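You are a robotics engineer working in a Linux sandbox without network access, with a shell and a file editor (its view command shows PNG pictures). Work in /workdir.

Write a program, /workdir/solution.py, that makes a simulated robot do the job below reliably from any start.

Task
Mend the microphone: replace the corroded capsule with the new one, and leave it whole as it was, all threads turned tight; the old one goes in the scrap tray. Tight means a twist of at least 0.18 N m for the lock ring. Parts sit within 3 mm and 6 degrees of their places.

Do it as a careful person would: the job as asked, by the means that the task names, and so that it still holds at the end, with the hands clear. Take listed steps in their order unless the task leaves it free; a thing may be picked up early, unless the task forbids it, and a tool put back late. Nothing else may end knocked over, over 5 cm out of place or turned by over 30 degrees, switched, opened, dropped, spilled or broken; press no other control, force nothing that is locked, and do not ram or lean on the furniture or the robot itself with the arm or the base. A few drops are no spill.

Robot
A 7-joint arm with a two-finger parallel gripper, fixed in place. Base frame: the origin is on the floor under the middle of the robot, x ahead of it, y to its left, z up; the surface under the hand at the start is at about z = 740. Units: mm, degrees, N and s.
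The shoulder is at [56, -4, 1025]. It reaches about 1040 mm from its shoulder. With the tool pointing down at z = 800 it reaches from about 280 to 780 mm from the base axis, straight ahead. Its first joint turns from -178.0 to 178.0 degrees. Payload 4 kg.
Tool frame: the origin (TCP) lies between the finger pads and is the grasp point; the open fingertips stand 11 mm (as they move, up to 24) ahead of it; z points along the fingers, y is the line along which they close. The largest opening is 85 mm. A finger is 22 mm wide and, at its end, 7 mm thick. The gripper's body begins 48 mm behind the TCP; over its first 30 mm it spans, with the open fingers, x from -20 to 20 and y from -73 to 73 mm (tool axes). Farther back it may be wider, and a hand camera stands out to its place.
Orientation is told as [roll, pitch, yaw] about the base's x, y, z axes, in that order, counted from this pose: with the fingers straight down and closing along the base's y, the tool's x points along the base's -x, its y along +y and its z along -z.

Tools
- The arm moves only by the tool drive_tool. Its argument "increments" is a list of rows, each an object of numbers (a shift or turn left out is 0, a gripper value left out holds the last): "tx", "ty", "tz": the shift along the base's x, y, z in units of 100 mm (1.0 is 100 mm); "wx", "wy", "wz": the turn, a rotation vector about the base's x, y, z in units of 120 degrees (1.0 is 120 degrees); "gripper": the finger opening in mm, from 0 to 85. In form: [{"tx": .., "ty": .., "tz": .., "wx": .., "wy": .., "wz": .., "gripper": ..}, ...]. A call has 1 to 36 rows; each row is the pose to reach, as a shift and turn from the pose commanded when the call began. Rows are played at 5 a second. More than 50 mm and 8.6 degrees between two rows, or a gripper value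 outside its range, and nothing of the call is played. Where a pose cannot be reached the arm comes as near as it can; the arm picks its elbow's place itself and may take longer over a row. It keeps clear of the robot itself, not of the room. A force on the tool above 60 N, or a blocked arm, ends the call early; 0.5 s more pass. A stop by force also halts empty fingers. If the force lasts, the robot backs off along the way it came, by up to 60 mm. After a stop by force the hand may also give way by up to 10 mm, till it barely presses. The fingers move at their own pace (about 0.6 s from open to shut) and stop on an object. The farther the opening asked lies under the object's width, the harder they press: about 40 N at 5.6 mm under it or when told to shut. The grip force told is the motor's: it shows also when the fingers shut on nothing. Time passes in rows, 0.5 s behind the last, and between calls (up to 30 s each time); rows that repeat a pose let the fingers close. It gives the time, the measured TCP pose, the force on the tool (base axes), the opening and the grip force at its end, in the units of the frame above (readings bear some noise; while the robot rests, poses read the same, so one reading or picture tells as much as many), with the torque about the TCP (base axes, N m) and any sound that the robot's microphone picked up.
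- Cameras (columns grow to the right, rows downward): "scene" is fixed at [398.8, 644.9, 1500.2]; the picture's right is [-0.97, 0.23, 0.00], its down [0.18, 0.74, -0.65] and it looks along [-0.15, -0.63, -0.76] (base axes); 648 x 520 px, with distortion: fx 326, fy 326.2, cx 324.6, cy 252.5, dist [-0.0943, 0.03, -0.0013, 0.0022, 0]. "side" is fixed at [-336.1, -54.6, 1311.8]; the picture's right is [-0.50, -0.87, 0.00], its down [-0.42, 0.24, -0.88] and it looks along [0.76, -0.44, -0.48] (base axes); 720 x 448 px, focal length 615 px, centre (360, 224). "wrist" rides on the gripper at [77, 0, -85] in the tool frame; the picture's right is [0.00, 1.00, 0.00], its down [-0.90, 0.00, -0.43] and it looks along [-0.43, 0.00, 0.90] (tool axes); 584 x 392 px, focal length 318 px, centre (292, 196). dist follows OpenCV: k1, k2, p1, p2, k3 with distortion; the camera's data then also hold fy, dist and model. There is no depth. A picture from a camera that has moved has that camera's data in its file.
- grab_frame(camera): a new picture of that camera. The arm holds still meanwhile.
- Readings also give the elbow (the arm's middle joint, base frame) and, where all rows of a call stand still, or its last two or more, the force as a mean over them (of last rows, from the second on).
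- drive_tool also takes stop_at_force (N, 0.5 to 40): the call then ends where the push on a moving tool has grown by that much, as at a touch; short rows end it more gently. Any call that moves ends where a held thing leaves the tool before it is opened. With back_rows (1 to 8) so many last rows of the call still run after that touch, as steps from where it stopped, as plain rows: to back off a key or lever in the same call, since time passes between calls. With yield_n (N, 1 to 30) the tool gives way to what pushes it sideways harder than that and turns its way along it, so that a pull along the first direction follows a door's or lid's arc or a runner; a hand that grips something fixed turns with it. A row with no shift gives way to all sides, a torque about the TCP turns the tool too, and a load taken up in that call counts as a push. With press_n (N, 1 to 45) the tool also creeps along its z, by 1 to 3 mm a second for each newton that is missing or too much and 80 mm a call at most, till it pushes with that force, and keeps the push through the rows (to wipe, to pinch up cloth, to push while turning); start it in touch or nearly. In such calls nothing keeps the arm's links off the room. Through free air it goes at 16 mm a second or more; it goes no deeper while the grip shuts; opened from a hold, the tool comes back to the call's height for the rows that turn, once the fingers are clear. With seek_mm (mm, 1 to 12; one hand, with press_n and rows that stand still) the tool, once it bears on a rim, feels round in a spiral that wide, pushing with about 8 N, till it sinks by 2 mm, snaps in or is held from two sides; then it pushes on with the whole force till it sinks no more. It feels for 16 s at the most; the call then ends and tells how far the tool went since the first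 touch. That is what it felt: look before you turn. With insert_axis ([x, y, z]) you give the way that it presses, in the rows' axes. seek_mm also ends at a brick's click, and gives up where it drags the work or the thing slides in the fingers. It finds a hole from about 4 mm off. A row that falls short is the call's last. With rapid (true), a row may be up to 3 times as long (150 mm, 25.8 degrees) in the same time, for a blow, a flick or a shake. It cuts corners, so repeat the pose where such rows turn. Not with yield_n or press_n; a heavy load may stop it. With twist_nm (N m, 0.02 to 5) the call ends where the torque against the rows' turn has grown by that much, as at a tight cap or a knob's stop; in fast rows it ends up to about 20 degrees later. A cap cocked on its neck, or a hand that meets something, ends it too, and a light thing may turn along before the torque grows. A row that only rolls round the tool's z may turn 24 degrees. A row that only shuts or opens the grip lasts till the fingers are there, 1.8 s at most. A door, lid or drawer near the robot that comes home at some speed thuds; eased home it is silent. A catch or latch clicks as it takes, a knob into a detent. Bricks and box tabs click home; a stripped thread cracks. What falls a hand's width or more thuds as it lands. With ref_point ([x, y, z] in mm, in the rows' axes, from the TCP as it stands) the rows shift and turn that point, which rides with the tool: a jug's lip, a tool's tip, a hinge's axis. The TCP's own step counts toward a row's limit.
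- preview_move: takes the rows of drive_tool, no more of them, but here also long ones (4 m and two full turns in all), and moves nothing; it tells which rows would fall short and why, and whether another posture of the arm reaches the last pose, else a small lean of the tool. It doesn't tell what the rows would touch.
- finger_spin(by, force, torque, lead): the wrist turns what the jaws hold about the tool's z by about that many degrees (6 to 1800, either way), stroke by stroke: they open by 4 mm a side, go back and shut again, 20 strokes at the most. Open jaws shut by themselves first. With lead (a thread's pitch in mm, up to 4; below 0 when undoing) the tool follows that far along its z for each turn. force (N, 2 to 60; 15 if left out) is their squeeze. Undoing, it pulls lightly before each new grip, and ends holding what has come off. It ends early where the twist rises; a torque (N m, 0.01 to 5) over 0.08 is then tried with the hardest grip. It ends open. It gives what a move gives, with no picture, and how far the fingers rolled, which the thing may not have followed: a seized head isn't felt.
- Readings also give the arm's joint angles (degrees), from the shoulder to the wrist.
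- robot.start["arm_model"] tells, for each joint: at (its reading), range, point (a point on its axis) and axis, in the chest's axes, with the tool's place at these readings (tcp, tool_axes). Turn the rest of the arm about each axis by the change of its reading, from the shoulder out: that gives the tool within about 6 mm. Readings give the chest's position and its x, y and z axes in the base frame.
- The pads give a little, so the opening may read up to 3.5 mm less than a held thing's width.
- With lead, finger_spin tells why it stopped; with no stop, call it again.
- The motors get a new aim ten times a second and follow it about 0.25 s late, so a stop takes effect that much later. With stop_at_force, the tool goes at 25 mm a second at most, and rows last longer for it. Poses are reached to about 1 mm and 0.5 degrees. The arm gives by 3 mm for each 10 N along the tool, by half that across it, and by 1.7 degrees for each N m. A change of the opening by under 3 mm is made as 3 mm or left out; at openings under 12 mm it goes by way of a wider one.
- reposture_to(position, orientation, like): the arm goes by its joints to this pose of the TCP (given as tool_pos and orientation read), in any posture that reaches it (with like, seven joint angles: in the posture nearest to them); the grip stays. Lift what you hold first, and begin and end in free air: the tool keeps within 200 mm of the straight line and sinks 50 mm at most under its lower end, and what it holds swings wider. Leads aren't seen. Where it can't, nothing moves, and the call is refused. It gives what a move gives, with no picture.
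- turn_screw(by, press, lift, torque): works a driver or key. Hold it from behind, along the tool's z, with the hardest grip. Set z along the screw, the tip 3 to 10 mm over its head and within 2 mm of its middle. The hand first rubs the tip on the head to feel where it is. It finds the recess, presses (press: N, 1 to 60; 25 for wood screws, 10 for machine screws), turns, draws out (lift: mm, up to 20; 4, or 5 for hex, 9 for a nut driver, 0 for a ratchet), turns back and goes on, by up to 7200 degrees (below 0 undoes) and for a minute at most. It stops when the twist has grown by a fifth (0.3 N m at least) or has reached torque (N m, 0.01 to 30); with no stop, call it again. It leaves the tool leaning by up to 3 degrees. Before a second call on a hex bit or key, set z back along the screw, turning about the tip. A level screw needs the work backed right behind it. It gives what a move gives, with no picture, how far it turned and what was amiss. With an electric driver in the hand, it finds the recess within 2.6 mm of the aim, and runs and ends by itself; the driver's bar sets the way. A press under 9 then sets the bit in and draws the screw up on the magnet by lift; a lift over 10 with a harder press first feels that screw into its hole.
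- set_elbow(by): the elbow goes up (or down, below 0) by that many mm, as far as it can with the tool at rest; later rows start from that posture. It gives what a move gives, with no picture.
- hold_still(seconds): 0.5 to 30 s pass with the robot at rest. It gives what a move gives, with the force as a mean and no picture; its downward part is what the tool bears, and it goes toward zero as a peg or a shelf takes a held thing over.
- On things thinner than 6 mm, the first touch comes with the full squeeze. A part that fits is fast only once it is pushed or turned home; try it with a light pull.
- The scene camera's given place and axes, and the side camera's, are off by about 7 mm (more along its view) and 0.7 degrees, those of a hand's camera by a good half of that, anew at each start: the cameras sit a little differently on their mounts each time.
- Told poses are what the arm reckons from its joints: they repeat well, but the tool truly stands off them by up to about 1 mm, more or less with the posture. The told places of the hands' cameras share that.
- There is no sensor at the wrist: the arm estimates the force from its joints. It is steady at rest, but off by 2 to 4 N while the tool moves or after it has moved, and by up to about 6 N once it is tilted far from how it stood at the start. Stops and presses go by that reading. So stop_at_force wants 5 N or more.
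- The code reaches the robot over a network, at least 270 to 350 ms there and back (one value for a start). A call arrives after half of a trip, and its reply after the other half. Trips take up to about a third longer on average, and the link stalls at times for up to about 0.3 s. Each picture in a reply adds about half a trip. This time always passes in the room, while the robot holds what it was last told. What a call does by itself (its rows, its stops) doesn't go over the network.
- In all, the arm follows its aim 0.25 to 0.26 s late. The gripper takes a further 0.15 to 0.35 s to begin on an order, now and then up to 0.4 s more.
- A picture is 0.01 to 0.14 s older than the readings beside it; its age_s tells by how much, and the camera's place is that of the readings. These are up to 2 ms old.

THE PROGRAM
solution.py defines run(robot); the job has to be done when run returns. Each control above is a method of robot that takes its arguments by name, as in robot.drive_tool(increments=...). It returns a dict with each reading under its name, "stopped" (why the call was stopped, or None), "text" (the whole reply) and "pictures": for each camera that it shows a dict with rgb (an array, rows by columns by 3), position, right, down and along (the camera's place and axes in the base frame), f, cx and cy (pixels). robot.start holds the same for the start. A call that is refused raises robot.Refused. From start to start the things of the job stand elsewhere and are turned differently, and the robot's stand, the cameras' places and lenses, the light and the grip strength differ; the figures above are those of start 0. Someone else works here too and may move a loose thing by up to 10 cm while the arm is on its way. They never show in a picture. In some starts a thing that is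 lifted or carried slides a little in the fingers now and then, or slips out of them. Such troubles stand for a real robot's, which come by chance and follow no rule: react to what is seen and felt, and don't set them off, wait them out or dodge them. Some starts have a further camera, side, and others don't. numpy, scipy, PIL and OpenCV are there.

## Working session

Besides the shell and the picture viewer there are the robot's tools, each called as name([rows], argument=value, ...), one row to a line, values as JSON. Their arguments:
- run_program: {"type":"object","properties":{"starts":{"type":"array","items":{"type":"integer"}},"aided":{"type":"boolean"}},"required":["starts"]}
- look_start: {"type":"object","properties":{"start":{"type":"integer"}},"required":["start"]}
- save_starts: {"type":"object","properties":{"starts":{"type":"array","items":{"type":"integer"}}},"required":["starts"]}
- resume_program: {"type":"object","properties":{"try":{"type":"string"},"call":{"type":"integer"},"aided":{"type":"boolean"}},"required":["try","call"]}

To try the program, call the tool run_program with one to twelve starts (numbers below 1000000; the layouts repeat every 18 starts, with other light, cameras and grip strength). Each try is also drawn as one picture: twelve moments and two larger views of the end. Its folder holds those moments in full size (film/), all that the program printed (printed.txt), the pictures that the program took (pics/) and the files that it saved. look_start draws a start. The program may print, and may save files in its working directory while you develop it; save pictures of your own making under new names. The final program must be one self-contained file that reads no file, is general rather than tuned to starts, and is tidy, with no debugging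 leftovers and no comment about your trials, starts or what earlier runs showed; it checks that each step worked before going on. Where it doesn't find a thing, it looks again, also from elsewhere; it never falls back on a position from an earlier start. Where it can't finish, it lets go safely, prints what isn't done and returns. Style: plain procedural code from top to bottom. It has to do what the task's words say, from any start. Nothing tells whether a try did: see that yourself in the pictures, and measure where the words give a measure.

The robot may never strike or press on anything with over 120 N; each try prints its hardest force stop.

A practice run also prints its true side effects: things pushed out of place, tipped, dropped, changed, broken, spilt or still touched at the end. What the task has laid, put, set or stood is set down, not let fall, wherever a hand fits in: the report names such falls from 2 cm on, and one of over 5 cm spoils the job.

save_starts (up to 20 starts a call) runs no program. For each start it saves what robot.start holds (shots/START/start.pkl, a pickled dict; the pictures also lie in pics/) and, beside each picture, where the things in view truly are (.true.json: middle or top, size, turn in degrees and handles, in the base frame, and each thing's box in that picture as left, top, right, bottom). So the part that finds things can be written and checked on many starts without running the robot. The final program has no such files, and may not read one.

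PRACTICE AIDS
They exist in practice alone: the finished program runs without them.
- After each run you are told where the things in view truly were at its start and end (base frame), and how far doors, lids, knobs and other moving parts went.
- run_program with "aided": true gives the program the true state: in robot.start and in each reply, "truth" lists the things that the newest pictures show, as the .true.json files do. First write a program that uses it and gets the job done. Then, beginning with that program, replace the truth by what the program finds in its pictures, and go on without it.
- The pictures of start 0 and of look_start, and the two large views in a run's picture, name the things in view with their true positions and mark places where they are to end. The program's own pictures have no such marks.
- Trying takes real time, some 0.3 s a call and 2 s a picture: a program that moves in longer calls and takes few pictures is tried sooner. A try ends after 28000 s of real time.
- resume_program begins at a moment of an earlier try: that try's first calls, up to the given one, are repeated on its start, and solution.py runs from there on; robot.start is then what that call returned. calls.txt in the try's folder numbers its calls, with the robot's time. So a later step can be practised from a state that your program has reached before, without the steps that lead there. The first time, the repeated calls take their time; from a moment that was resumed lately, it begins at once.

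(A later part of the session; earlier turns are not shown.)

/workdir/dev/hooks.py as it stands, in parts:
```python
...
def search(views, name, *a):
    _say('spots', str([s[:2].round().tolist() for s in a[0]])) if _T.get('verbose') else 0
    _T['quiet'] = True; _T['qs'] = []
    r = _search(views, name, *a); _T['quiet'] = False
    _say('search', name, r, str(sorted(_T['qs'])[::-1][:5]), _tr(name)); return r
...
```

```bash
cd /workdir && grep -n "" runs/023_start6/log.txt | sed -n '/> unscrew/,$p' | grep -v "^[0-9]*:    \(File\|[ ~^]*$\)" | sed 's/^\([0-9]*\): */\1: /' | cut -c1-230 | head -40
```

```text
86: > unscrew #95 t230
87: #96 drive_tool {} t 230.70 [529.5, -376.1, 836.0] F [-4.6, 4.3, 11.4] Mz 0.15 gap 57.20 51.80 [] 
88: #97 drive_tool {} t 233.40 [530.1, -376.9, 836.1] F [-5.0, 2.5, 11.8] Mz 0.10 gap 57.20 50.40 [] 
89: #99 finger_spin {'by': -1800, 'force': 30, 'lead': -1} t 309.60 [530.7, -377.0, 838.7] F [-0.4, -0.6, 1.3] Mz 0.05 gap 71.20 0.10 ['fingers rolled: -840.0'] 
90: #100 finger_spin {'by': -1800, 'force': 30, 'lead': -1} t 345.80 [530.2, -376.7, 844.5] F [-1.5, 0.9, 0.0] Mz -0.05 gap 56.70 51.20 ['fingers rolled: -360.0'] it has come off its thread and is still held
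91: > lift_off ring #101 t347
92: < best_of (36.19, <[ 617. -263.  748.] yaw 10.0 tilt 0.0>)
93: > set_down <[ 617. -263.  748.] yaw 10.0 tilt 0.0> #102 t352
94: !! DROP ring row 2 [536.6, -367.6, 944.7]
95: !! SLID ring #103 in tool [ 1.   0.4 16. ] -> [ -3.5 -11.  121.7] T [530.0, -377.0, 823.0] y24.0 t0 tool <[ 536.6 -367.6  944.7] yaw 128.2 tilt 0.1> gap 0.00
96: #103 drive_tool {} t 357.50 [536.6, -367.6, 944.7] F [-0.5, -0.7, 0.8] Mz 0.11 gap 0.00 41.50 [] the held thing left the tool
97: #104 hold_still {'seconds': 1} t 359.40 [536.6, -367.6, 944.7] F [-0.5, -0.7, 0.8] Mz 0.11 gap 0.00 42.20 [] 
98: > find_lost #104 t359
99: > locate microphone #106 t363
100: fit (v27) moved [-0.1 -0.1  0. ] turn [0. 0. 0.] q 0.83
101: fit (v27) moved [0.2 0.1 0. ] turn [0. 0. 0.] q 0.82
102: < locate (v27) <[ 529.6 -376.8  740. ] yaw 0.0 tilt 0.0> T [530.0, -377.0, 783.0] y-159.0 t0
103: < descend 0.10
104: < close_on True hold <[-0.  0. 16.] yaw -38.7 tilt 0.1> world <[ 530.  -376.4  820.2] yaw 0.0 tilt 0.2> T [530.0, -377.0, 823.0] y23.0 t0 gap 57.70 51.70
105: < find_lost None ['microphone', 'holder', 'tray', 'new capsule', 'foam'] ['old capsule', 'basket', 'ring']
106: > take_off ring #115 t383
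107: > locate microphone #115 t383
108: fit (v28) moved [-0.2  0.1  0. ] turn [0. 0. 0.] q 0.82
109: fit (v28) moved [0.2 0.  0. ] turn [0. 0. 0.] q 0.80
110: < locate (v28) <[ 529.6 -376.7  740. ] yaw 0.0 tilt 0.0> T [530.0, -377.0, 783.0] y-159.0 t0
111: < descend -0.40
112: < close_on True hold <[ 0.  0. 16.] yaw -38.7 tilt 0.0> world <[ 529.9 -376.4  820. ] yaw 0.0 tilt 0.0> T [530.0, -377.0, 823.0] y23.0 t0 gap 57.70 51.40
113: > lift_off ring #121 t394
114: #122 drive_tool {'stop_at_force': 10} t 395.10 [529.7, -376.2, 835.9] F [-1.6, 0.4, 0.3] Mz -0.13 gap 57.70 51.00 [] stopped in row 1: the force on the tool changed by as much as was asked; the commanded pose now lies on the 
115: #123 drive_tool {'stop_at_force': 10} t 396.60 [529.7, -376.2, 835.8] F [-0.7, 0.3, 1.2] Mz 0.00 gap 57.70 50.90 [] stopped in row 1: the force on the tool changed by as much as was asked; the commanded pose now lies on the r
116: #124 drive_tool {'stop_at_force': 10} t 398.00 [529.7, -376.2, 835.6] F [0.6, -0.8, 0.8] Mz 0.17 gap 57.70 50.70 [] stopped in row 1: the force on the tool changed by as much as was asked; the commanded pose now lies on the r
117: Traceback (most recent call last):
118: File "solution.py", line 1265, in run
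119: attempt(take_off, name)
121: File "solution.py", line 1216, in attempt
122: if step(name):
124: File "solution.py", line 1350, in g
125: try: r = f(*a, **k)
127: File "solution.py", line 1101, in take_off
128: lift_off(name)
```

```bash
cd /workdir && cat > lg.sh <<'E'
#!/bin/bash
# lg.sh run from to [width]  (line numbers of log.txt)
grep -n "" $(ls -d runs/$1* | head -1)/log.txt | sed -n "${2:-1},${3:-999}p" | grep -v "^[0-9]*: *fit (v.*q 0.[6-9]" | grep -v '^[0-9]*: *\(File "\|[~^]\+$\|try: \|> locate\|< stand_up False\|> stand_up\)' | sed "s/stopped in row [0-9]*: the force.*/STOP/; s/; the commanded pose.*//; s/drive_tool //; s/^\([0-9]*\): */\1: /; s/ \[\] / /; s/{'stop_at_force': /{s/; s/  */ /g; s/\[ /[/g" | cut -c1-${4:-200}
E
./lg.sh 023_start2 127 290 170
```

```text
127: !! DROP foam row 7 [164.2, -536.5, 944.8]
128: !! SLID foam #146 in tool [0.1 0.5 3.1] -> [-40.1 110.1 176.2] T [47.0, -525.0, 769.0] y-28.0 t90 tool <[164.2 -536.5 944.8] yaw -75.7 tilt 0.2> gap 0.00
129: #146 {} t 358.30 [164.2, -536.5, 944.8] F [-0.2, -0.7, -1.0] Mz 0.00 gap 0.00 37.30 the held thing left the tool
130: #147 hold_still {'seconds': 1} t 360.10 [164.2, -536.5, 944.8] F [-0.3, -0.5, -1.1] Mz 0.00 gap 0.00 37.10 
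131: > find_lost #147 t360
133: search foam None [0.02, 0.01, 0.0, 0.0, 0.0] T [47.0, -525.0, 769.0] y-28.0 t90
134: fit (v44, v45) moved [0. 0. 0.] turn [0. 0. 0.] q 0.00
135: search foam <[48.8 -522.5 768.6] yaw -28.4 tilt 88.4> [0.72, 0.72, 0.72, 0.52, 0.52] T [47.0, -525.0, 769.0] y-28.0 t90
136: search foam <[48.5 -523.1 768.6] yaw -27.6 tilt 89.6> [0.76, 0.76, 0.76, 0.48, 0.48] T [47.0, -525.0, 769.0] y-28.0 t90
138: < locate (v46, v47) <[48.5 -523.1 768.6] yaw -27.6 tilt 89.6> T [47.0, -525.0, 769.0] y-28.0 t90
139: < find_lost None ['microphone', 'holder', 'tray', 'new capsule', 'foam'] ['old capsule', 'basket', 'ring']
140: > take_off foam #159 t386
143: search foam <[48.4 -523.1 768.6] yaw -27.5 tilt 89.6> [0.75, 0.75, 0.75, 0.48, 0.48] T [47.0, -525.0, 769.0] y-28.0 t90
145: < locate (v48, v49) <[48.4 -523.1 768.6] yaw -27.6 tilt 89.6> T [47.0, -525.0, 769.0] y-28.0 t90
146: < best_of (18.17, <[48.4 -523.1 768.6] yaw -117.6 tilt 0.0>, 70.00, 57)
148: < descend 0.00
149: < close_on True hold <[-0. 0. 0.1] yaw -90.0 tilt 89.6> world <[47.9 -523.7 769.1] yaw -28.2 tilt 89.5> T [47.0, -525.0, 769.0] y-28.0 t90 gap 50.90 2.30
150: < best_of (35.04, <[64.1 -516.8 768.6] yaw -70.0 tilt 90.0>)
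151: > set_down <[64.1 -516.8 768.6] yaw -70.0 tilt 90.0> #170 t410
152: !! SLID foam #174 in tool [1.6 0.2 0.2] -> [1.2 0. -4.7] T [63.0, -517.0, 769.0] y-70.0 t90 tool <[64.2 -516.6 764.3] yaw -159.9 tilt 0.5> gap 50.90
153: #174 {s7} t 421.50 [64.2, -516.6, 764.3] F [0.2, -0.6, 2.0] Mz 0.11 gap 50.90 3.30 stopped in row 6: the held thing left the tool
154: #175 hold_still {'seconds': 1} t 423.40 [64.3, -516.6, 764.3] F [-0.3, 0.1, 0.9] Mz 0.12 gap 50.50 1.80 
155: < descend -4.37
157: < take_off False
158: > take_off foam #177 t426
161: search foam <[66.1 -516.5 768.6] yaw -69.9 tilt 86.9> [0.74, 0.73, 0.73, 0.65, 0.44] T [63.0, -517.0, 768.0] y-70.0 t90
163: < locate (v51, v52) <[66.1 -516.4 768.6] yaw -70.0 tilt 86.9> T [63.0, -517.0, 768.0] y-70.0 t90
164: < best_of (29.468998, <[66.1 -516.4 768.6] yaw -70.0 tilt 86.9>)
166: < descend -0.70
167: #187 {} t 449.00 [64.9, -517.1, 768.8] F [0.4, -1.2, -1.0] Mz 0.14 gap 50.50 2.80 stopped in row 3: the held thing left the tool
168: < close_on True hold <[0. 0. 0.4] yaw 90.1 tilt 38.1> world <[65.2 -517. 768.6] yaw -69.6 tilt 86.9> T [64.0, -518.0, 768.0] y-70.0 t90 gap 50.50 2.80
169: < best_of (34.96, <[144.1 -516.8 766. ] yaw -90.0 tilt 0.0>)
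170: > set_down <[144.1 -516.8 766. ] yaw -90.0 tilt 0.0> #187 t449
171: !! SLID foam #192 in tool [-1.3 0.5 -0.5] -> [-4.6 0.7 -3.4] T [143.0, -518.0, 769.0] y-56.0 t0 tool <[144.5 -517.3 763.5] yaw 0.1 tilt 38.2> gap 50.50
172: #192 {s7} t 465.20 [144.5, -517.3, 763.5] F [1.8, -0.7, 2.9] Mz 0.03 gap 50.50 2.60 STOP
173: < descend -2.80
175: < take_off False
176: > take_off foam #194 t468
179: search foam <[142.8 -516.7 766. ] yaw 0.0 tilt 0.0> [0.9, 0.43, 0.41, 0.4, 0.37] T [143.0, -517.0, 768.0] y-56.0 t0
181: < locate (v54, v55) <[142.8 -516.7 766. ] yaw 0.0 tilt 0.0> T [143.0, -517.0, 768.0] y-56.0 t0
182: < stand_up True
183: < take_off True
184: > take_off ring #199 t479
188: < locate (v56) <[107.3 -650.7 740. ] yaw 0.0 tilt 0.0> T [107.0, -651.0, 783.0] y163.0 t0
189: < descend -0.40
190: < close_on True hold <[-0. 0. 16.] yaw -85.8 tilt 0.0> world <[107. -650.8 820.5] yaw 0.1 tilt 0.1> T [107.0, -651.0, 820.0] y163.0 t0 gap 58.10 46.00
191: > unscrew #205 t494
192: #206 {} t 494.90 [107.1, -650.8, 836.5] F [-0.4, 2.5, 12.0] Mz 0.08 gap 58.10 45.80 
193: #207 {} t 497.60 [107.1, -650.6, 836.6] F [0.2, 5.0, 11.6] Mz 0.03 gap 58.10 45.30 
194: #209 finger_spin {'by': -1800, 'force': 30, 'lead': -1} t 572.70 [106.8, -650.8, 839.7] F [1.0, -0.5, -0.2] Mz -0.04 gap 71.80 0.00 ['fingers rolled: -840.0'] 
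195: #210 finger_spin {'by': -1800, 'force': 30, 'lead': -1} t 608.60 [107.0, -650.8, 846.1] F [0.8, -0.5, -1.7] Mz -0.05 gap 58.10 46.10 ['fingers rolled: -350.0'] it ha
196: > lift_off ring #211 t610
197: < best_of (35.94, <[24.1 -536.8 748. ] yaw -30.0 tilt 0.0>)
198: > set_down <[24.1 -536.8 748. ] yaw -30.0 tilt 0.0> #212 t614
199: #217 {s7} t 634.20 [24.1, -537.0, 766.1] F [0.9, -0.4, 1.2] Mz 0.06 gap 58.10 45.70 STOP
200: #218 {s7} t 635.90 [23.9, -537.1, 766.0] F [0.0, 0.0, 0.6] Mz 0.13 gap 58.10 45.70 STOP
201: < descend 1.98
202: < take_off True
203: > take_off basket #220 t639
207: < locate (v57) <[107.1 -650.7 740. ] yaw 0.0 tilt 0.0> T [107.0, -651.0, 783.0] y163.0 t0
208: < descend -0.20
209: < close_on True hold <[0.1 0. 16. ] yaw -85.9 tilt 0.1> world <[106.9 -650.7 850.3] yaw -0.1 tilt 0.2> T [107.0, -651.0, 850.0] y163.0 t0 gap 41.40 45.80
210: > lift_off basket #226 t650
211: < best_of (34.00, <[244.1 -516.8 770. ] yaw 30.0 tilt 0.0>)
212: > set_down <[244.1 -516.8 770. ] yaw 30.0 tilt 0.0> #227 t654
213: !! DROP basket row 6 [200.6, -559.2, 945.1]
214: !! MOVED foam #228 [143. -517. 768.] -> T [75.0, -464.0, 768.0] y-58.0 t0 tool <[200.6 -559.2 945.1] yaw -65.9 tilt 0.2>
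215: !! SLID basket #228 in tool [0.3 -0. 16.3] -> [-175.4 30.2 181.9] T [101.0, -412.0, 763.0] y-148.0 t94 tool <[200.6 -559.2 945.1] yaw -65.9 tilt 0.2> gap 0.00
216: #228 {} t 660.10 [200.6, -559.2, 945.1] F [0.0, -0.9, -0.2] Mz 0.06 gap 0.00 37.20 the held thing left the tool
217: #229 hold_still {'seconds': 1} t 661.90 [200.5, -559.2, 945.1] F [0.0, -1.0, -0.3] Mz 0.05 gap 0.00 36.60 
218: > find_lost #229 t662
220: search basket None [0.17, 0.17, 0.15, 0.12, 0.09] T [101.0, -412.0, 763.0] y-148.0 t94
221: fit (v58, v59) moved [5.1 -4.3 0. ] turn [0.2 -0. -1.6] q 0.03
222: search basket None [0.41, 0.39, 0.39, 0.38, 0.38] T [101.0, -412.0, 763.0] y-148.0 t94
223: > survey 1.00 .. #236 t676
228: fit (v60, v61, v62) moved [0. 0. 0.] turn [0. 0. 0.] q 0.00
229: search foam <[74.8 -463.8 766. ] yaw 0.0 tilt 0.0> [0.76, 0.41, 0.41, 0.4, 0.4] T [75.0, -464.0, 768.0] y-58.0 t0
231: search basket <[100.3 -411.5 762.2] yaw 33.2 tilt 85.9> [0.57, 0.54, 0.51, 0.47, 0.46] T [101.0, -412.0, 763.0] y-148.0 t94
232: search basket <[101.4 -412.2 762.2] yaw 32.7 tilt 87.4> [0.69, 0.68, 0.61, 0.6, 0.41] T [101.0, -412.0, 763.0] y-148.0 t94
234: < locate (v63, v64) <[101.4 -412.2 762.2] yaw 32.7 tilt 87.5> T [101.0, -412.0, 763.0] y-148.0 t94
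235: < find_lost None ['microphone', 'holder', 'tray', 'new capsule', 'foam', 'ring', 'basket'] ['old capsule']
236: > take_off basket #247 t707
239: search basket <[101.5 -412. 762.2] yaw 32.5 tilt 87.0> [0.7, 0.7, 0.69, 0.62, 0.62] T [101.0, -412.0, 763.0] y-148.0 t94
241: < locate (v65, v66) <[101.5 -412.1 762.2] yaw 32.6 tilt 87.1> T [101.0, -412.0, 763.0] y-148.0 t94
242: < best_of (-73.29, <[101.1 -411.5 766.2] yaw -57.4 tilt 10.0>, 54.00, 41)
243: fit (v67) moved [0.2 0.2 0. ] turn [-0. 0. 0.1] q 0.54
244: #256 {s7} t 725.40 [101.0, -411.0, 806.1] F [0.1, -2.4, -1.1] Mz 0.12 gap 54.30 0.00 STOP
245: #257 {s7} t 726.70 [101.0, -411.5, 805.7] F [-0.2, -0.1, 0.1] Mz 0.05 gap 54.30 0.00 STOP
246: < descend 39.51
247: < close_on False hold <[0.1 0. 16. ] yaw -85.9 tilt 0.1> world <[102.7 -413.5 840.3] yaw 28.8 tilt 10.2> gap 54.30 0.00
249: < take_off False
250: > take_off basket #258 t728
253: search basket <[101.7 -412.2 762.2] yaw 32.6 tilt 86.9> [0.69, 0.69, 0.62, 0.61, 0.41] T [101.0, -412.0, 763.0] y-148.0 t94
255: < locate (v68, v69) <[101.7 -412.2 762.2] yaw 32.8 tilt 87.1> T [101.0, -412.0, 763.0] y-148.0 t94
256: < best_of (-73.29, <[101.3 -411.6 766.2] yaw -57.2 tilt 10.0>, 54.00, 41)
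257: fit (v70) moved [-0.2 0.4 0. ] turn [-0. 0. -0.1] q 0.53
258: #268 {s7} t 750.70 [101.4, -410.5, 804.5] F [-0.5, -0.4, -0.7] Mz 0.08 gap 54.30 0.10 STOP
259: #269 {s7} t 752.00 [101.1, -411.6, 803.3] F [-0.6, 0.1, -1.1] Mz -0.02 gap 54.30 0.00 STOP
260: #270 {s7} t 753.30 [101.3, -411.7, 803.4] F [-0.1, -0.9, -0.9] Mz -0.02 gap 54.30 0.20 STOP
261: < descend 37.21
262: < close_on False hold <[0.1 0. 16. ] yaw -85.9 tilt 0.1> world <[102.6 -413.5 837.8] yaw 28.7 tilt 10.1> gap 54.30 0.00
264: < take_off False
265: > take_off basket #271 t755
268: search basket <[101.4 -412.3 762.2] yaw 33.1 tilt 87.6> [0.7, 0.7, 0.63, 0.63, 0.38] T [101.0, -412.0, 763.0] y-148.0 t94
270: < locate (v71, v72) <[101.4 -412.3 762.2] yaw 33.0 tilt 87.7> T [101.0, -412.0, 763.0] y-148.0 t94
271: < best_of (-73.29, <[101. -411.7 766.2] yaw -57.0 tilt 10.0>, 54.00, 41)
272: fit (v73) moved [0.2 0.5 0. ] turn [0. 0. -0.3] q 0.51
273: #281 {s7} t 777.70 [101.1, -411.1, 804.0] F [-0.4, -1.3, -0.2] Mz 0.03 gap 54.30 0.00 STOP
274: #282 {s7} t 779.00 [101.0, -411.8, 804.0] F [-0.3, -1.5, 0.5] Mz 0.00 gap 54.30 0.10 STOP
275: < descend 37.81
276: < close_on False hold <[0.1 0. 16. ] yaw -85.9 tilt 0.1> world <[102.7 -413.3 838.1] yaw 28.6 tilt 9.9> gap 54.30 0.10
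278: < take_off False
279: > take_off basket #283 t780
282: search basket <[101.5 -412.3 762.2] yaw 32.8 tilt 87.4> [0.7, 0.7, 0.64, 0.63, 0.42] T [101.0, -412.0, 763.0] y-148.0 t94
284: < locate (v74, v75) <[101.5 -412.3 762.2] yaw 32.8 tilt 87.4> T [101.0, -412.0, 763.0] y-148.0 t94
285: < best_of (-73.29, <[101.1 -411.7 766.2] yaw -57.2 tilt 10.0>, 54.00, 41)
286: fit (v76) moved [-0. 0.5 0. ] turn [-0. -0. -0.1] q 0.54
287: #293 {s7} t 802.90 [100.9, -411.6, 803.7] F [0.3, 0.1, 0.9] Mz 0.04 gap 54.30 0.10 STOP
288: #294 {s7} t 804.10 [101.5, -411.8, 803.9] F [1.2, -0.1, 0.2] Mz 0.06 gap 54.30 0.10 STOP
289: < descend 37.71
290: < close_on False hold <[0.1 0. 16. ] yaw -85.9 tilt 0.1> world <[103.2 -413.3 837.9] yaw 28.9 tilt 10.0> gap 54.30 0.10
```

```bash
cd /workdir && ./lg.sh 023_start16 182 232 190; grep -n "60 N\|above 60\|blocked" runs/023_start16/log.txt | cut -c1-250; echo ==4;  ./lg.sh 023_start4 186 236 190
```

```text
182: !! DROP old capsule row 1 [280.3, -584.6, 944.7]
183: !! SLID old capsule #200 in tool [0.4 -0.1 22.8] -> [57.1 97. 187.9] T [214.0, -660.0, 750.0] y78.0 t100 tool <[280.3 -584.6 944.7] yaw -77.9 tilt 5.0> gap 0.00
184: #200 {} t 583.30 [280.3, -584.6, 944.7] F [-1.1, -0.7, 0.5] Mz 0.18 gap 0.00 36.90 the held thing left the tool
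185: #201 hold_still {'seconds': 1} t 585.10 [280.3, -584.6, 944.7] F [-1.1, -0.6, 0.4] Mz 0.18 gap 0.00 36.40 
186: > find_lost #201 t585
188: search old capsule None [0.01, 0.01, 0.01, 0.01, 0.01] T [214.0, -660.0, 750.0] y78.0 t100
189: fit (v50, v51) moved [-0.2 0.3 0. ] turn [-0. 0. -0.] q 0.00
190: search old capsule <[223. -661.4 749. ] yaw 76.5 tilt 75.7> [0.83, 0.83, 0.7, 0.65, 0.64] T [214.0, -660.0, 750.0] y78.0 t100
191: search old capsule <[222.6 -661.3 749. ] yaw 78.1 tilt 79.8> [0.79, 0.79, 0.66, 0.66, 0.58] T [214.0, -660.0, 750.0] y78.0 t100
193: < locate (v52, v53) <[222.6 -661.3 749. ] yaw 78.1 tilt 79.9> T [214.0, -660.0, 750.0] y78.0 t100
194: < find_lost None ['microphone', 'holder', 'tray', 'new capsule', 'foam', 'ring', 'basket', 'old capsule'] []
195: > scrap old capsule #213 t612
196: > in_tray #213 t612
199: < locate (v54) <[275.1 -583.8 740. ] yaw -0.9 tilt 0.0> T [275.0, -584.0, 751.0] y179.0 t0
200: < in_tray 0.00 T [214.0, -660.0, 750.0] y78.0 t100
202: search old capsule <[222.5 -661.2 749. ] yaw 77.7 tilt 79.5> [0.77, 0.77, 0.68, 0.68, 0.59] T [214.0, -660.0, 750.0] y78.0 t100
204: < locate (v55, v56) <[222.5 -661.2 749. ] yaw 77.7 tilt 79.3> T [214.0, -660.0, 750.0] y78.0 t100
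205: < best_of (2.59, <[215.6 -652.7 767.9] yaw 77.7 tilt 30.0>, 63.00, 50)
206: fit (v57) moved [0.7 0.2 0. ] turn [-0. -0. 0.3] q 0.49
207: < descend -0.52
208: < close_on True hold <[3.4 8.6 19.9] yaw -0.0 tilt 80.8> world <[223.4 -660.9 749.5] yaw 77.9 tilt 79.2> T [214.0, -660.0, 750.0] y78.0 t100 gap 50.80 45.90
211: < locate (v58) <[275.2 -583.8 740. ] yaw -0.9 tilt 0.0> T [275.0, -584.0, 751.0] y179.0 t0
212: #232 {s7} t 666.20 [273.4, -590.7, 775.4] F [0.2, 0.1, 0.9] Mz 0.17 gap 50.80 45.80 STOP
213: #233 {s7} t 668.00 [273.4, -590.7, 775.4] F [0.0, 0.0, 0.6] Mz 0.15 gap 50.80 45.50 STOP
214: < descend 3.58
215: < scrap False
216: > scrap old capsule #235 t671
217: > in_tray #235 t671
220: < locate (v59) <[275.1 -583.9 740. ] yaw -0.9 tilt 0.0> T [275.0, -584.0, 751.0] y179.0 t0
221: < in_tray 862.50 T [274.0, -587.0, 754.0] y-90.0 t100
222: < scrap True
223: > plug_in new capsule #237 t674
227: < locate (v60, v61) <[143.6 -444.2 740. ] yaw 175.1 tilt 0.0> T [144.0, -444.0, 783.0] y176.0 t0
230: search new capsule <[-31.2 -573.5 782. ] yaw 69.0 tilt 0.4> [0.86, 0.86, 0.86, 0.86, 0.86] T [-31.0, -574.0, 773.0] y-111.0 t0
232: < locate (v62, v63) <[-31.2 -573.5 782. ] yaw 68.6 tilt 0.5> T [-31.0, -574.0, 773.0] y-111.0 t0
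==4
186: !! DROP old capsule row 19 [578.0, -347.9, 944.7]
187: !! SLID old capsule #204 in tool [-1.4 -1. 18.4] -> [-8.1 51.8 194.9] T [528.0, -366.0, 750.0] y89.0 t100 tool <[578. -347.9 944.7] yaw -60.6 tilt 0.3> gap 0.00
188: #204 {} t 587.20 [578.0, -347.9, 944.7] F [-2.3, 0.3, 0.5] Mz -0.01 gap 0.00 32.90 the held thing left the tool
189: #205 hold_still {'seconds': 1} t 589.10 [578.0, -347.9, 944.8] F [-2.3, 0.3, 0.5] Mz -0.01 gap 0.00 33.00 
190: > find_lost #205 t589
192: search old capsule None [0.22, 0.17, 0.14, 0.14, 0.13] T [528.0, -366.0, 750.0] y89.0 t100
193: fit (v47, v48) moved [-3.4 -0. 0. ] turn [0.2 -0. -3.4] q 0.14
194: search old capsule <[517.7 -366.7 749. ] yaw -89.4 tilt 78.8> [0.68, 0.67, 0.61, 0.57, 0.57] T [528.0, -366.0, 750.0] y89.0 t100
195: search old capsule <[517.4 -366.4 749. ] yaw -90.2 tilt 79.3> [0.72, 0.72, 0.63, 0.59, 0.58] T [528.0, -366.0, 750.0] y89.0 t100
197: < locate (v49, v50) <[517.4 -366.4 749. ] yaw -90.3 tilt 78.9> T [528.0, -366.0, 750.0] y89.0 t100
198: < find_lost None ['microphone', 'holder', 'tray', 'new capsule', 'foam', 'ring', 'basket', 'old capsule'] []
199: > scrap old capsule #217 t615
200: > in_tray #217 t615
203: < locate (v51) <[644.3 -325.3 740. ] yaw 43.9 tilt 0.0> T [646.0, -324.0, 751.0] y-136.0 t0
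204: < in_tray 0.00 T [528.0, -366.0, 750.0] y89.0 t100
206: search old capsule <[517.4 -366.3 749. ] yaw -90.1 tilt 79.4> [0.71, 0.71, 0.59, 0.56, 0.55] T [528.0, -366.0, 750.0] y89.0 t100
208: < locate (v52, v53) <[517.4 -366.3 749. ] yaw -90.2 tilt 79.0> T [528.0, -366.0, 750.0] y89.0 t100
209: < best_of (12.91, <[545.4 -366.4 767.1] yaw 179.8 tilt 10.0>, 31.00, 24)
211: < descend -0.46
212: < close_on True hold <[24.5 -0. 22.6] yaw -90.0 tilt 69.0> world <[518. -366. 748.8] yaw -90.5 tilt 79.1> T [528.0, -366.0, 750.0] y89.0 t100 gap 23.90 41.30
214: !! SLID old capsule #231 in tool [14.9 0.1 19.6] -> [16.7 -0.8 18.3] T [630.0, -350.0, 926.0] y-158.0 t113 tool <[621.9 -335.4 944.3] yaw -63.6 tilt 0.1> gap 23.70
216: < locate (v55) <[644.3 -325.4 740. ] yaw 44.0 tilt 0.0> T [646.0, -324.0, 751.0] y-136.0 t0
217: !! MOVED tray #237 [643. -325. 751.] -> T [647.0, -324.0, 751.0] y-136.0 t0 tool <[631.7 -338.8 769.6] yaw 43.9 tilt 11.1>
218: #237 {s7} t 670.90 [631.7, -338.8, 769.6] F [-1.9, -0.4, 1.3] Mz 0.04 gap 23.70 41.00 STOP
219: < descend -0.86
220: < scrap False
221: > scrap old capsule #239 t674
222: > in_tray #239 t674
225: < locate (v56) <[645.5 -325.4 740. ] yaw 44.0 tilt 0.0> T [647.0, -324.0, 751.0] y-136.0 t0
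226: < in_tray 987.50 T [645.0, -323.0, 754.0] y-48.0 t100
227: < scrap True
228: > plug_in new capsule #241 t679
232: < locate (v57, v58) <[437.3 -396.8 740. ] yaw 46.5 tilt 0.0> T [439.0, -396.0, 783.0] y-134.0 t0
235: search new capsule <[418. -535.6 782. ] yaw 119.5 tilt 0.6> [0.81, 0.81, 0.81, 0.81, 0.81] T [419.0, -535.0, 773.0] y120.0 t0
```

```bash
cd /workdir && grep -h "stopped" runs/023_start16/log.txt | grep -v "changed by as much\|torque" | cut -c1-300;  grep -n "stop" runs/023_start16/calls.txt | grep -v "as much" | cut -c1-200 | head; head -3 runs/023_start16/calls.txt | cut -c1-300; ls runs/023_start16 | grep -v pkl; awk '/F \[/' runs/023_start16/log.txt | grep "press_n" | cut -c1-250; ./lg.sh 023_start4 36 100 190
```

```text
1 4.7 s drive_tool
2 5.8 s drive_tool
3 6.1 s grab_frame
calls.txt
film
film.png
log.txt
pics
printed.txt
solution.py
    #258 drive_tool {'insert_axis': [0, 0, -1], 'press_n': 22} t 729.80 [143.6, -444.8, 859.3] F [0.0, 3.1, 21.6] Mz 0.12 gap 11.90 46.10 ['heard: snap'] 
36: < descend -0.20
37: < close_on True hold <[-6.5 0. 18. ] yaw 90.0 tilt 46.9> world <[445.8 -265.7 749. ] yaw 118.1 tilt 78.3> T [439.0, -270.0, 750.0] y119.0 t100 gap 33.20 40.30
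38: < best_of (8.99225, <[419.3 -534.2 782. ] yaw -60.0 tilt 0.0>)
39: !! DROP new capsule row 14 [456.3, -260.9, 902.1]
40: !! SLID new capsule #59 in tool [-1.1 -0.5 24. ] -> [-194.4 95.7 -10.8] T [518.0, -119.0, 750.0] y-1.0 t100 tool <[456.3 -260.9 902.1] yaw -151.7 tilt 54.6> gap 0.00
41: #59 {} t 144.80 [456.3, -260.9, 902.1] F [-1.5, 1.1, 0.5] Mz 0.08 gap 0.00 29.80 the held thing left the tool
42: #60 hold_still {'seconds': 1} t 146.60 [456.3, -260.9, 902.1] F [-1.5, 1.1, 0.5] Mz 0.07 gap 0.00 30.40 
43: > find_lost #60 t147
45: search new capsule None [0.27, 0.26, 0.25, 0.24, 0.22] T [518.0, -119.0, 750.0] y-1.0 t100
46: fit (v20, v21) moved [0. 0. 0.] turn [0. 0. 0.] q 0.00
47: search new capsule None [0.27, 0.27, 0.27, 0.27, 0.26] T [518.0, -119.0, 750.0] y-1.0 t100
48: > survey 1.00 .. #67 t161
52: search new capsule <[516.2 -112.2 749. ] yaw 179.2 tilt 79.5> [0.74, 0.73, 0.73, 0.57, 0.56] T [518.0, -119.0, 750.0] y-1.0 t100
53: search new capsule <[517. -111.9 749. ] yaw 179.3 tilt 78.0> [0.81, 0.8, 0.62, 0.61, 0.61] T [518.0, -119.0, 750.0] y-1.0 t100
55: < locate (v25, v26) <[517. -112. 749.] yaw 179.4 tilt 77.7> T [518.0, -119.0, 750.0] y-1.0 t100
56: < find_lost None ['microphone', 'holder', 'tray', 'new capsule'] ['old capsule', 'basket', 'ring', 'foam']
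59: search new capsule <[517.1 -111.7 749. ] yaw 179.2 tilt 79.1> [0.78, 0.78, 0.76, 0.62, 0.61] T [518.0, -119.0, 750.0] y-1.0 t100
61: < locate (v27, v28) <[517.1 -111.7 749. ] yaw 179.1 tilt 78.8> T [518.0, -119.0, 750.0] y-1.0 t100
62: < best_of (18.17, <[517.1 -111.7 765.5] yaw 89.1 tilt 0.0>, 46.00, 33)
64: < descend 0.20
65: < close_on True hold <[0. -0. 16.6] yaw -90.0 tilt 78.8> world <[518. -111.2 749.3] yaw 178.1 tilt 78.7> T [519.0, -119.0, 751.0] y-2.0 t100 gap 33.20 40.70
66: < best_of (29.45, <[505.2 -263.4 749. ] yaw 130.0 tilt 80.0>)
67: > set_down <[505.2 -263.4 749. ] yaw 130.0 tilt 80.0> #90 t212
68: #94 {s7} t 225.00 [505.4, -263.5, 765.9] F [-1.0, -0.2, -1.1] Mz 0.00 gap 33.20 40.90 STOP
69: < descend 0.33
73: search new capsule <[505.3 -264. 749. ] yaw 131.3 tilt 77.8> [0.8, 0.8, 0.8, 0.65, 0.64] T [500.0, -269.0, 750.0] y-50.0 t100
75: < locate (v30, v31) <[505.3 -263.9 749. ] yaw 131.3 tilt 77.6> T [500.0, -269.0, 750.0] y-50.0 t100
76: < best_of (18.17, <[505.3 -263.9 765.5] yaw 41.3 tilt 0.0>, 46.00, 33)
78: < descend -0.20
79: < close_on True hold <[0.1 -0. 16.5] yaw -90.0 tilt 77.7> world <[505.6 -263.5 749. ] yaw 130.4 tilt 77.5> T [500.0, -269.0, 750.0] y-50.0 t100 gap 33.20 41.50
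80: < best_of (27.61, <[305.2 -363.4 749. ] yaw -20.0 tilt 80.0>)
81: > set_down <[305.2 -363.4 749. ] yaw -20.0 tilt 80.0> #107 t256
82: !! SLID new capsule #110 in tool [-7.7 0.6 15.5] -> [-8.7 -1.1 14.3] T [309.0, -356.0, 780.0] y155.0 t97 tool <[305.2 -363.3 794.6] yaw -109.7 tilt 2.2> gap 32.80
83: #112 {s7} t 273.60 [305.4, -363.4, 766.2] F [-2.1, -0.1, 0.4] Mz 0.18 gap 32.80 41.30 STOP
84: < descend 0.74
88: search new capsule <[305. -364.8 749. ] yaw -24.7 tilt 78.0> [0.7, 0.7, 0.7, 0.7, 0.69] T [309.0, -357.0, 750.0] y154.0 t100
90: < locate (v33, v34) <[305. -364.8 749. ] yaw -24.8 tilt 77.7> T [309.0, -357.0, 750.0] y154.0 t100
91: < best_of (20.984499, <[305. -364.8 749. ] yaw -24.8 tilt 77.7>)
94: < locate (v35) <[419.7 -534.5 740. ] yaw 45.0 tilt 0.0> T [421.0, -534.0, 749.0] y-135.0 t0
96: < descend -0.10
97: < close_on True hold <[-6.6 0. 18. ] yaw 89.9 tilt 47.3> world <[304.4 -365.3 749.4] yaw -27.2 tilt 77.7> T [309.0, -357.0, 750.0] y154.0 t100 gap 33.20 40.90
98: < best_of (8.99225, <[419.7 -534.5 782. ] yaw -60.0 tilt 0.0>)
99: fit (v37) moved [-0.3 0.1 -0.4] turn [-0.3 -16.2 0.3] q 0.13
100: fit (v37) moved [-0.4 -0.1 -0.9] turn [-1.1 0. 1.2] q 0.07
```

```bash
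cd /workdir && ./lg.sh 023_start0 110 190 170 | grep -v "descend\|fit (\|STOP\|take_off"; echo ==9; ./lg.sh 023_start9 217 295 170 | grep -v "descend\|fit (\|STOP\|put_back"; echo ==16; ./lg.sh 023_start16 288 319 170 | grep -v "descend\|fit (\|STOP\|put_back"
```

```text
110: !! DROP ring row 5 [212.9, -395.6, 944.9]
111: !! SLID ring #112 in tool [-0.3 -0.2 16. ] -> [-112.1 -152.5 175.8] T [156.0, -576.0, 769.0] y81.0 t90 tool <[212.9 -395.6 944.9] yaw 126.4 tilt 0.2> gap 0.00
112: #112 {} t 352.80 [212.9, -395.6, 944.9] F [2.4, -1.1, -1.3] Mz -0.02 gap 0.00 31.60 the held thing left the tool
113: #113 hold_still {'seconds': 1} t 354.60 [212.9, -395.6, 944.9] F [2.2, -1.3, -1.3] Mz -0.01 gap 0.00 31.40 
114: > find_lost #113 t355
118: < locate (v31) <[225.4 -388.7 740. ] yaw 0.0 tilt 0.0> T [226.0, -388.0, 783.0] y-167.0 t0
120: < close_on False hold <[-0. 0. 15.9] yaw -66.9 tilt 0.1> world <[225.1 -389.1 871.2] yaw -0.3 tilt 0.2> gap 81.60 0.00
122: search ring None [0.29, 0.28, 0.28, 0.27, 0.26] T [156.0, -576.0, 769.0] y81.0 t90
124: search ring None [0.28, 0.28, 0.27, 0.26, 0.25] T [156.0, -576.0, 769.0] y81.0 t90
125: > survey 1.00 .. #131 t401
131: search ring <[155.3 -576.4 768.3] yaw 80.6 tilt 89.8> [0.63, 0.63, 0.63, 0.56, 0.56] T [156.0, -576.0, 769.0] y81.0 t90
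132: search ring <[155.8 -576.3 768.3] yaw -99.2 tilt 89.5> [0.58, 0.58, 0.58, 0.54, 0.54] T [156.0, -576.0, 769.0] y81.0 t90
134: < locate (v37, v38) <[155.9 -576.3 768.3] yaw -99.4 tilt 89.4> T [156.0, -576.0, 769.0] y81.0 t90
135: < find_lost None ['microphone', 'holder', 'tray', 'new capsule', 'foam', 'ring'] ['old capsule', 'basket']
139: search ring <[155.8 -576.2 768.3] yaw -99.3 tilt 89.5> [0.58, 0.58, 0.58, 0.55, 0.54] T [156.0, -576.0, 769.0] y81.0 t90
141: < locate (v39, v40) <[155.8 -576.2 768.3] yaw -99.3 tilt 89.5> T [156.0, -576.0, 769.0] y81.0 t90
142: < best_of (12.17, <[155.8 -576.2 768.3] yaw 170.7 tilt 0.0>, 64.00, 57)
143: !! MOVED foam #149 [223. -519. 768.] -> T [244.0, -582.0, 768.0] y-179.0 t0 tool <[155.9 -575.8 813.2] yaw 170.5 tilt 0.1>
146: < close_on True hold <[-0. 0. -0.1] yaw -90.0 tilt 89.5> world <[156.2 -576. 768.2] yaw -99.5 tilt 89.4> T [156.0, -576.0, 769.0] y81.0 t90 gap 57.20 39.60
147: < best_of (34.48, <[63.1 -416.8 768.3] yaw 50.0 tilt 90.0>)
148: > set_down <[63.1 -416.8 768.3] yaw 50.0 tilt 90.0> #153 t452
156: search ring <[55.2 -427.2 768.3] yaw 49.5 tilt 89.4> [0.6, 0.6, 0.57, 0.57, 0.53] T [56.0, -427.0, 769.0] y-130.0 t90
158: search ring <[55.2 -427.2 768.3] yaw 49.5 tilt 89.4> [0.6, 0.6, 0.6, 0.6, 0.6] T [56.0, -427.0, 769.0] y-130.0 t90
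159: search ring <[55.3 -427. 768.3] yaw 49.7 tilt 89.4> [0.59, 0.59, 0.58, 0.58, 0.58] T [56.0, -427.0, 769.0] y-130.0 t90
161: < locate (v44, v45) <[55.3 -427. 768.3] yaw 49.6 tilt 89.3> T [56.0, -427.0, 769.0] y-130.0 t90
162: < best_of (17.5, <[55.3 -427. 768.3] yaw 49.6 tilt 89.3>)
165: < close_on True hold <[4.1 0. 17.4] yaw 90.0 tilt 35.6> world <[56. -428. 768.7] yaw 50.0 tilt 89.3> T [56.0, -428.0, 769.0] y-130.0 t90 gap 57.60 39.60
166: < best_of (36.18, <[83.1 -396.8 748. ] yaw -170.0 tilt 0.0>)
167: > set_down <[83.1 -396.8 748. ] yaw -170.0 tilt 0.0> #177 t515
175: search ring <[83.2 -397.3 748. ] yaw 0.0 tilt 0.0> [0.72, 0.41, 0.2, 0.2, 0.19] T [84.0, -397.0, 748.0] y17.0 t0
177: < locate (v47, v48) <[83.2 -397.3 748. ] yaw 0.0 tilt 0.0> T [84.0, -397.0, 748.0] y17.0 t0
178: < stand_up True
184: < locate (v49) <[225.3 -388.5 740. ] yaw 0.0 tilt 0.0> T [226.0, -388.0, 783.0] y-167.0 t0
186: < close_on True hold <[0.1 0. 16. ] yaw -67.0 tilt 0.1> world <[225.3 -388. 849.9] yaw -0.0 tilt 0.2> T [226.0, -388.0, 850.0] y-169.0 t0 gap 41.20 39.30
187: > lift_off basket #197 t567
188: < best_of (36.28, <[363.1 -396.8 770. ] yaw 10.0 tilt 0.0>)
189: > set_down <[363.1 -396.8 770. ] yaw 10.0 tilt 0.0> #198 t570
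==9
217: !! DROP basket row 13 [282.5, -472.4, 944.7]
218: !! SLID basket #201 in tool [-1. 0.6 15.9] -> [70.9 -183.4 182.3] T [476.0, -434.0, 763.0] y-34.0 t94 tool <[282.5 -472.4 944.7] yaw -57.7 tilt 0.2> gap 0.00
219: #201 {} t 551.10 [282.5, -472.4, 944.7] F [1.8, 0.9, 0.0] Mz 0.03 gap 0.00 47.70 the held thing left the tool
220: #202 hold_still {'seconds': 1} t 552.90 [282.5, -472.4, 944.7] F [1.8, 0.9, 0.1] Mz 0.02 gap 0.00 48.20 
221: > find_lost #202 t553
225: < locate (v45) <[282.3 -472.5 740. ] yaw 175.7 tilt 0.0> T [281.0, -473.0, 783.0] y175.0 t0
227: < close_on False hold <[0. 0. 15.9] yaw -72.7 tilt 0.0> world <[281.9 -472.8 900.5] yaw 7.9 tilt 0.1> gap 65.70 0.10
229: search basket None [0.3, 0.3, 0.29, 0.27, 0.26] 
231: search basket None [0.32, 0.31, 0.31, 0.31, 0.31] 
232: > survey 1.00 .. #217 t580
238: search basket <[474.9 -431.3 762.2] yaw -25.8 tilt 84.3> [0.65, 0.65, 0.65, 0.65, 0.65] T [476.0, -434.0, 763.0] y-34.0 t94
239: search basket <[477.2 -432.4 762.2] yaw -26.5 tilt 80.9> [0.66, 0.61, 0.58, 0.54, 0.4] T [476.0, -434.0, 763.0] y-34.0 t94
241: < locate (v51, v52) <[477. -432.6 762.2] yaw -26.5 tilt 81.9> T [476.0, -434.0, 763.0] y-34.0 t94
242: < find_lost None ['microphone', 'holder', 'tray', 'foam', 'ring', 'basket'] ['new capsule']
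246: search basket <[477.1 -432.4 762.2] yaw -26.7 tilt 81.2> [0.69, 0.63, 0.56, 0.43, 0.43] T [476.0, -434.0, 763.0] y-34.0 t94
248: < locate (v53, v54) <[477.1 -432.4 762.2] yaw -26.7 tilt 81.2> T [476.0, -434.0, 763.0] y-34.0 t94
249: < best_of (11.66, <[478.4 -429.9 767.1] yaw -116.7 tilt 30.0>, 54.00, 41)
252: < close_on True hold <[-0. 0. 5.7] yaw -90.0 tilt 51.2> world <[477. -432.6 762.5] yaw -26.7 tilt 81.0> T [476.0, -434.0, 762.0] y-34.0 t94 gap 41.60 61.70
253: < best_of (23.09, <[434.7 -386.1 762.2] yaw -30.0 tilt 86.0>)
254: > set_down <[434.7 -386.1 762.2] yaw -30.0 tilt 86.0> #239 t632
263: search basket <[442.2 -389.2 762.2] yaw -31.1 tilt 81.5> [0.68, 0.67, 0.63, 0.61, 0.44] T [441.0, -391.0, 763.0] y-35.0 t94
265: < locate (v56, v57) <[442.2 -389.1 762.2] yaw -31.3 tilt 81.2> T [441.0, -391.0, 763.0] y-35.0 t94
266: < best_of (19.97675, <[442.2 -389.1 762.2] yaw -31.3 tilt 81.2>)
269: < close_on True hold <[-0. 0. 3.4] yaw 90.0 tilt 43.8> world <[441.7 -389.5 762.1] yaw -32.9 tilt 81.2> T [441.0, -390.0, 763.0] y-37.0 t94 gap 41.60 61.20
270: < best_of (32.99, <[414.7 -426.1 770. ] yaw -10.0 tilt 0.0>)
271: > set_down <[414.7 -426.1 770. ] yaw -10.0 tilt 0.0> #256 t669
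279: search basket <[414.8 -428.4 770. ] yaw 0.0 tilt 0.0> [0.8, 0.35, 0.32, 0.31, 0.31] T [414.0, -429.0, 770.0] y34.0 t0
281: < locate (v59, v60) <[414.8 -428.4 770. ] yaw 0.0 tilt 0.0> T [414.0, -429.0, 770.0] y34.0 t0
282: < stand_up True
283: < best_of (15.00, <[414.8 -428.4 786. ] yaw -50.4 tilt 0.0>)
286: < close_on True hold <[0.1 0. 15.9] yaw -50.4 tilt 0.0> world <[414.8 -428.4 769.8] yaw -0.2 tilt 0.2> T [414.0, -429.0, 770.0] y34.0 t0 gap 41.60 61.50
287: > hover basket #273 t712
289: < hover <[282.3 -472.4 865.9] yaw -65.4 tilt 0.0>
293: > seated basket #279 t725
==16
288: !! DROP ring row 18 [143.6, -443.7, 944.8]
289: !! SLID ring #293 in tool [0.6 -0.3 16.1] -> [1.6 -0.4 121.8] T [144.0, -445.0, 823.0] y13.0 t0 tool <[143.6 -443.7 944.8] yaw -72.2 tilt 0.2> gap 0.00
290: #293 {} t 808.50 [143.6, -443.7, 944.8] F [-0.9, -1.1, 0.4] Mz 0.02 gap 0.00 36.40 the held thing left the tool
291: #294 hold_still {'seconds': 1} t 810.40 [143.6, -443.7, 944.8] F [-0.9, -1.0, 0.3] Mz 0.03 gap 0.00 36.80 
292: > find_lost #294 t810
296: < locate (v75) <[143.8 -444.4 740. ] yaw 174.7 tilt 0.0> T [144.0, -445.0, 783.0] y176.0 t0
298: < close_on True hold <[0. 0. 16.] yaw -79.3 tilt 0.0> world <[143.6 -444.5 820.7] yaw -0.1 tilt 0.1> T [144.0, -444.0, 823.0] y13.0 t0 gap 58.10 45.40
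299: < find_lost None ['microphone', 'holder', 'tray', 'foam'] ['new capsule', 'basket', 'ring']
304: < locate (v76) <[143.7 -444.1 740. ] yaw 174.7 tilt 0.0> T [144.0, -445.0, 783.0] y176.0 t0
306: < close_on True hold <[-0. 0. 15.9] yaw -79.3 tilt 0.0> world <[143.6 -444.2 823.2] yaw -0.1 tilt 0.1> T [144.0, -445.0, 823.0] y13.0 t0 gap 58.10 46.00
307: > screw_tight #310 t838
308: #311 finger_spin {'by': 900, 'force': 20, 'lead': 1, 'torque': 0.25} t 901.30 [143.7, -444.5, 836.0] F [-0.4, -0.5, 0.6] Mz -0.02 gap 72.10 0.00 ['fingers rolled: 90
309: #312 finger_spin {'by': 900, 'force': 20, 'lead': 1, 'torque': 0.25} t 928.50 [144.0, -444.8, 835.9] F [-0.2, -0.2, -0.1] Mz -0.07 gap 72.10 0.10 ['fingers rolled: 1
310: #314 {} t 932.10 [144.0, -444.8, 835.8] F [-0.5, 1.6, 12.2] Mz -0.06 gap 57.20 45.00 
311: #315 {'twist_nm': 0.3} t 933.40 [144.0, -444.8, 835.7] F [0.7, -1.8, 0.7] Mz -0.19 gap 56.70 45.10 stopped in row 2: the torque grew by the amount asked
313: > seated ring #318 t938
317: < locate (v77, v78) <[144.3 -444.2 740. ] yaw 174.7 tilt 0.0> T [144.0, -445.0, 783.0] y176.0 t0
319: < seated True T [144.0, -445.0, 820.0] y3.0 t0
```

```bash
cd /workdir && for f in runs/02[123]_*/log.txt; do python - $f <<'E'
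import sys,re
L=open(sys.argv[1]).read().split('\n')
for i,l in enumerate(L):
    if 'twist_nm' in l:
        g=lambda s:re.search(r'Mz (\S+)',s).group(1) if 'Mz' in s else '?'
        prev=[x for x in L[max(i-3,0):i] if '#' in x and 'Mz' in x]
        print(sys.argv[1][5:-8],[g(x) for x in prev],g(l),re.search(r'row (\d+)',l).group(1) if 'row' in l else None,[re.search(r'rolled: (\S+?)\'',x).group(1) for x in prev if 'rolled' in x])
E
done; ls runs | head -20; grep -rl "twist" runs/00*/printed.txt runs/01[01]*/printed.txt
```

```text
021_start20 ['0.08', '-0.03'] -0.24 3 ['900.0', '180.0']
021_start22 ['-0.02', '0.04'] -0.40 2 ['900.0', '164.0']
021_start23 ['0.07', '-0.03', '0.16'] -0.23 3 ['900.0', '171.0']
021_start24 ['0.03', '0.00', '-0.02'] -0.28 3 ['900.0', '151.0']
021_start27 ['-0.01', '0.00', '0.01'] -0.41 2 ['900.0', '164.0']
021_start28 ['-0.06', '-0.19'] -0.28 2 ['900.0', '151.0']
021_start30 ['0.02', '-0.02'] 0.08 3 ['900.0', '164.0']
021_start31 ['-0.06', '0.05', '0.11'] -0.27 3 ['900.0', '171.0']
021_start32 ['0.06', '0.20', '0.29'] 0.17 5 ['900.0', '151.0']
021_start33 ['-0.11', '-0.19'] -0.50 2 ['900.0', '180.0']
022_start1 ['-0.08', '-0.02'] -0.28 3 ['900.0', '171.0']
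022_start18 ['0.00', '-0.14', '0.02'] -0.17 2 ['900.0', '181.0']
022_start29 ['-0.16', '-0.03', '0.11'] -0.05 2 ['900.0', '165.0']
022_start3 ['0.00', '0.04', '0.13'] -0.12 2 ['900.0', '165.0']
022_start7 ['-0.23', '-0.17'] -0.39 2 ['164.0']
022_start8 ['0.18', '0.16'] -0.02 2 ['900.0', '180.0']
023_start0 ['0.07', '0.05'] -0.33 3 ['181.0']
023_start16 ['-0.02', '-0.07', '-0.06'] -0.19 2 ['900.0', '171.0']
023_start17 ['-0.03', '0.00'] -0.12 2 ['900.0', '151.0']
023_start4 ['-0.06', '-0.13'] -0.05 3 ['164.0']
023_start9 ['-0.08', '-0.01', '0.24'] -0.19 2 ['900.0', '164.0']
002_start0
003_start0
004_start0
005_start0
006_start0
007_start0
008_start0
009_start0
010_start0
011_start1
011_start11
011_start2
011_start3
011_start4
011_start5
011_start6
011_start7
011_start8
012_start0
013_start0
runs/009_start0/printed.txt
```

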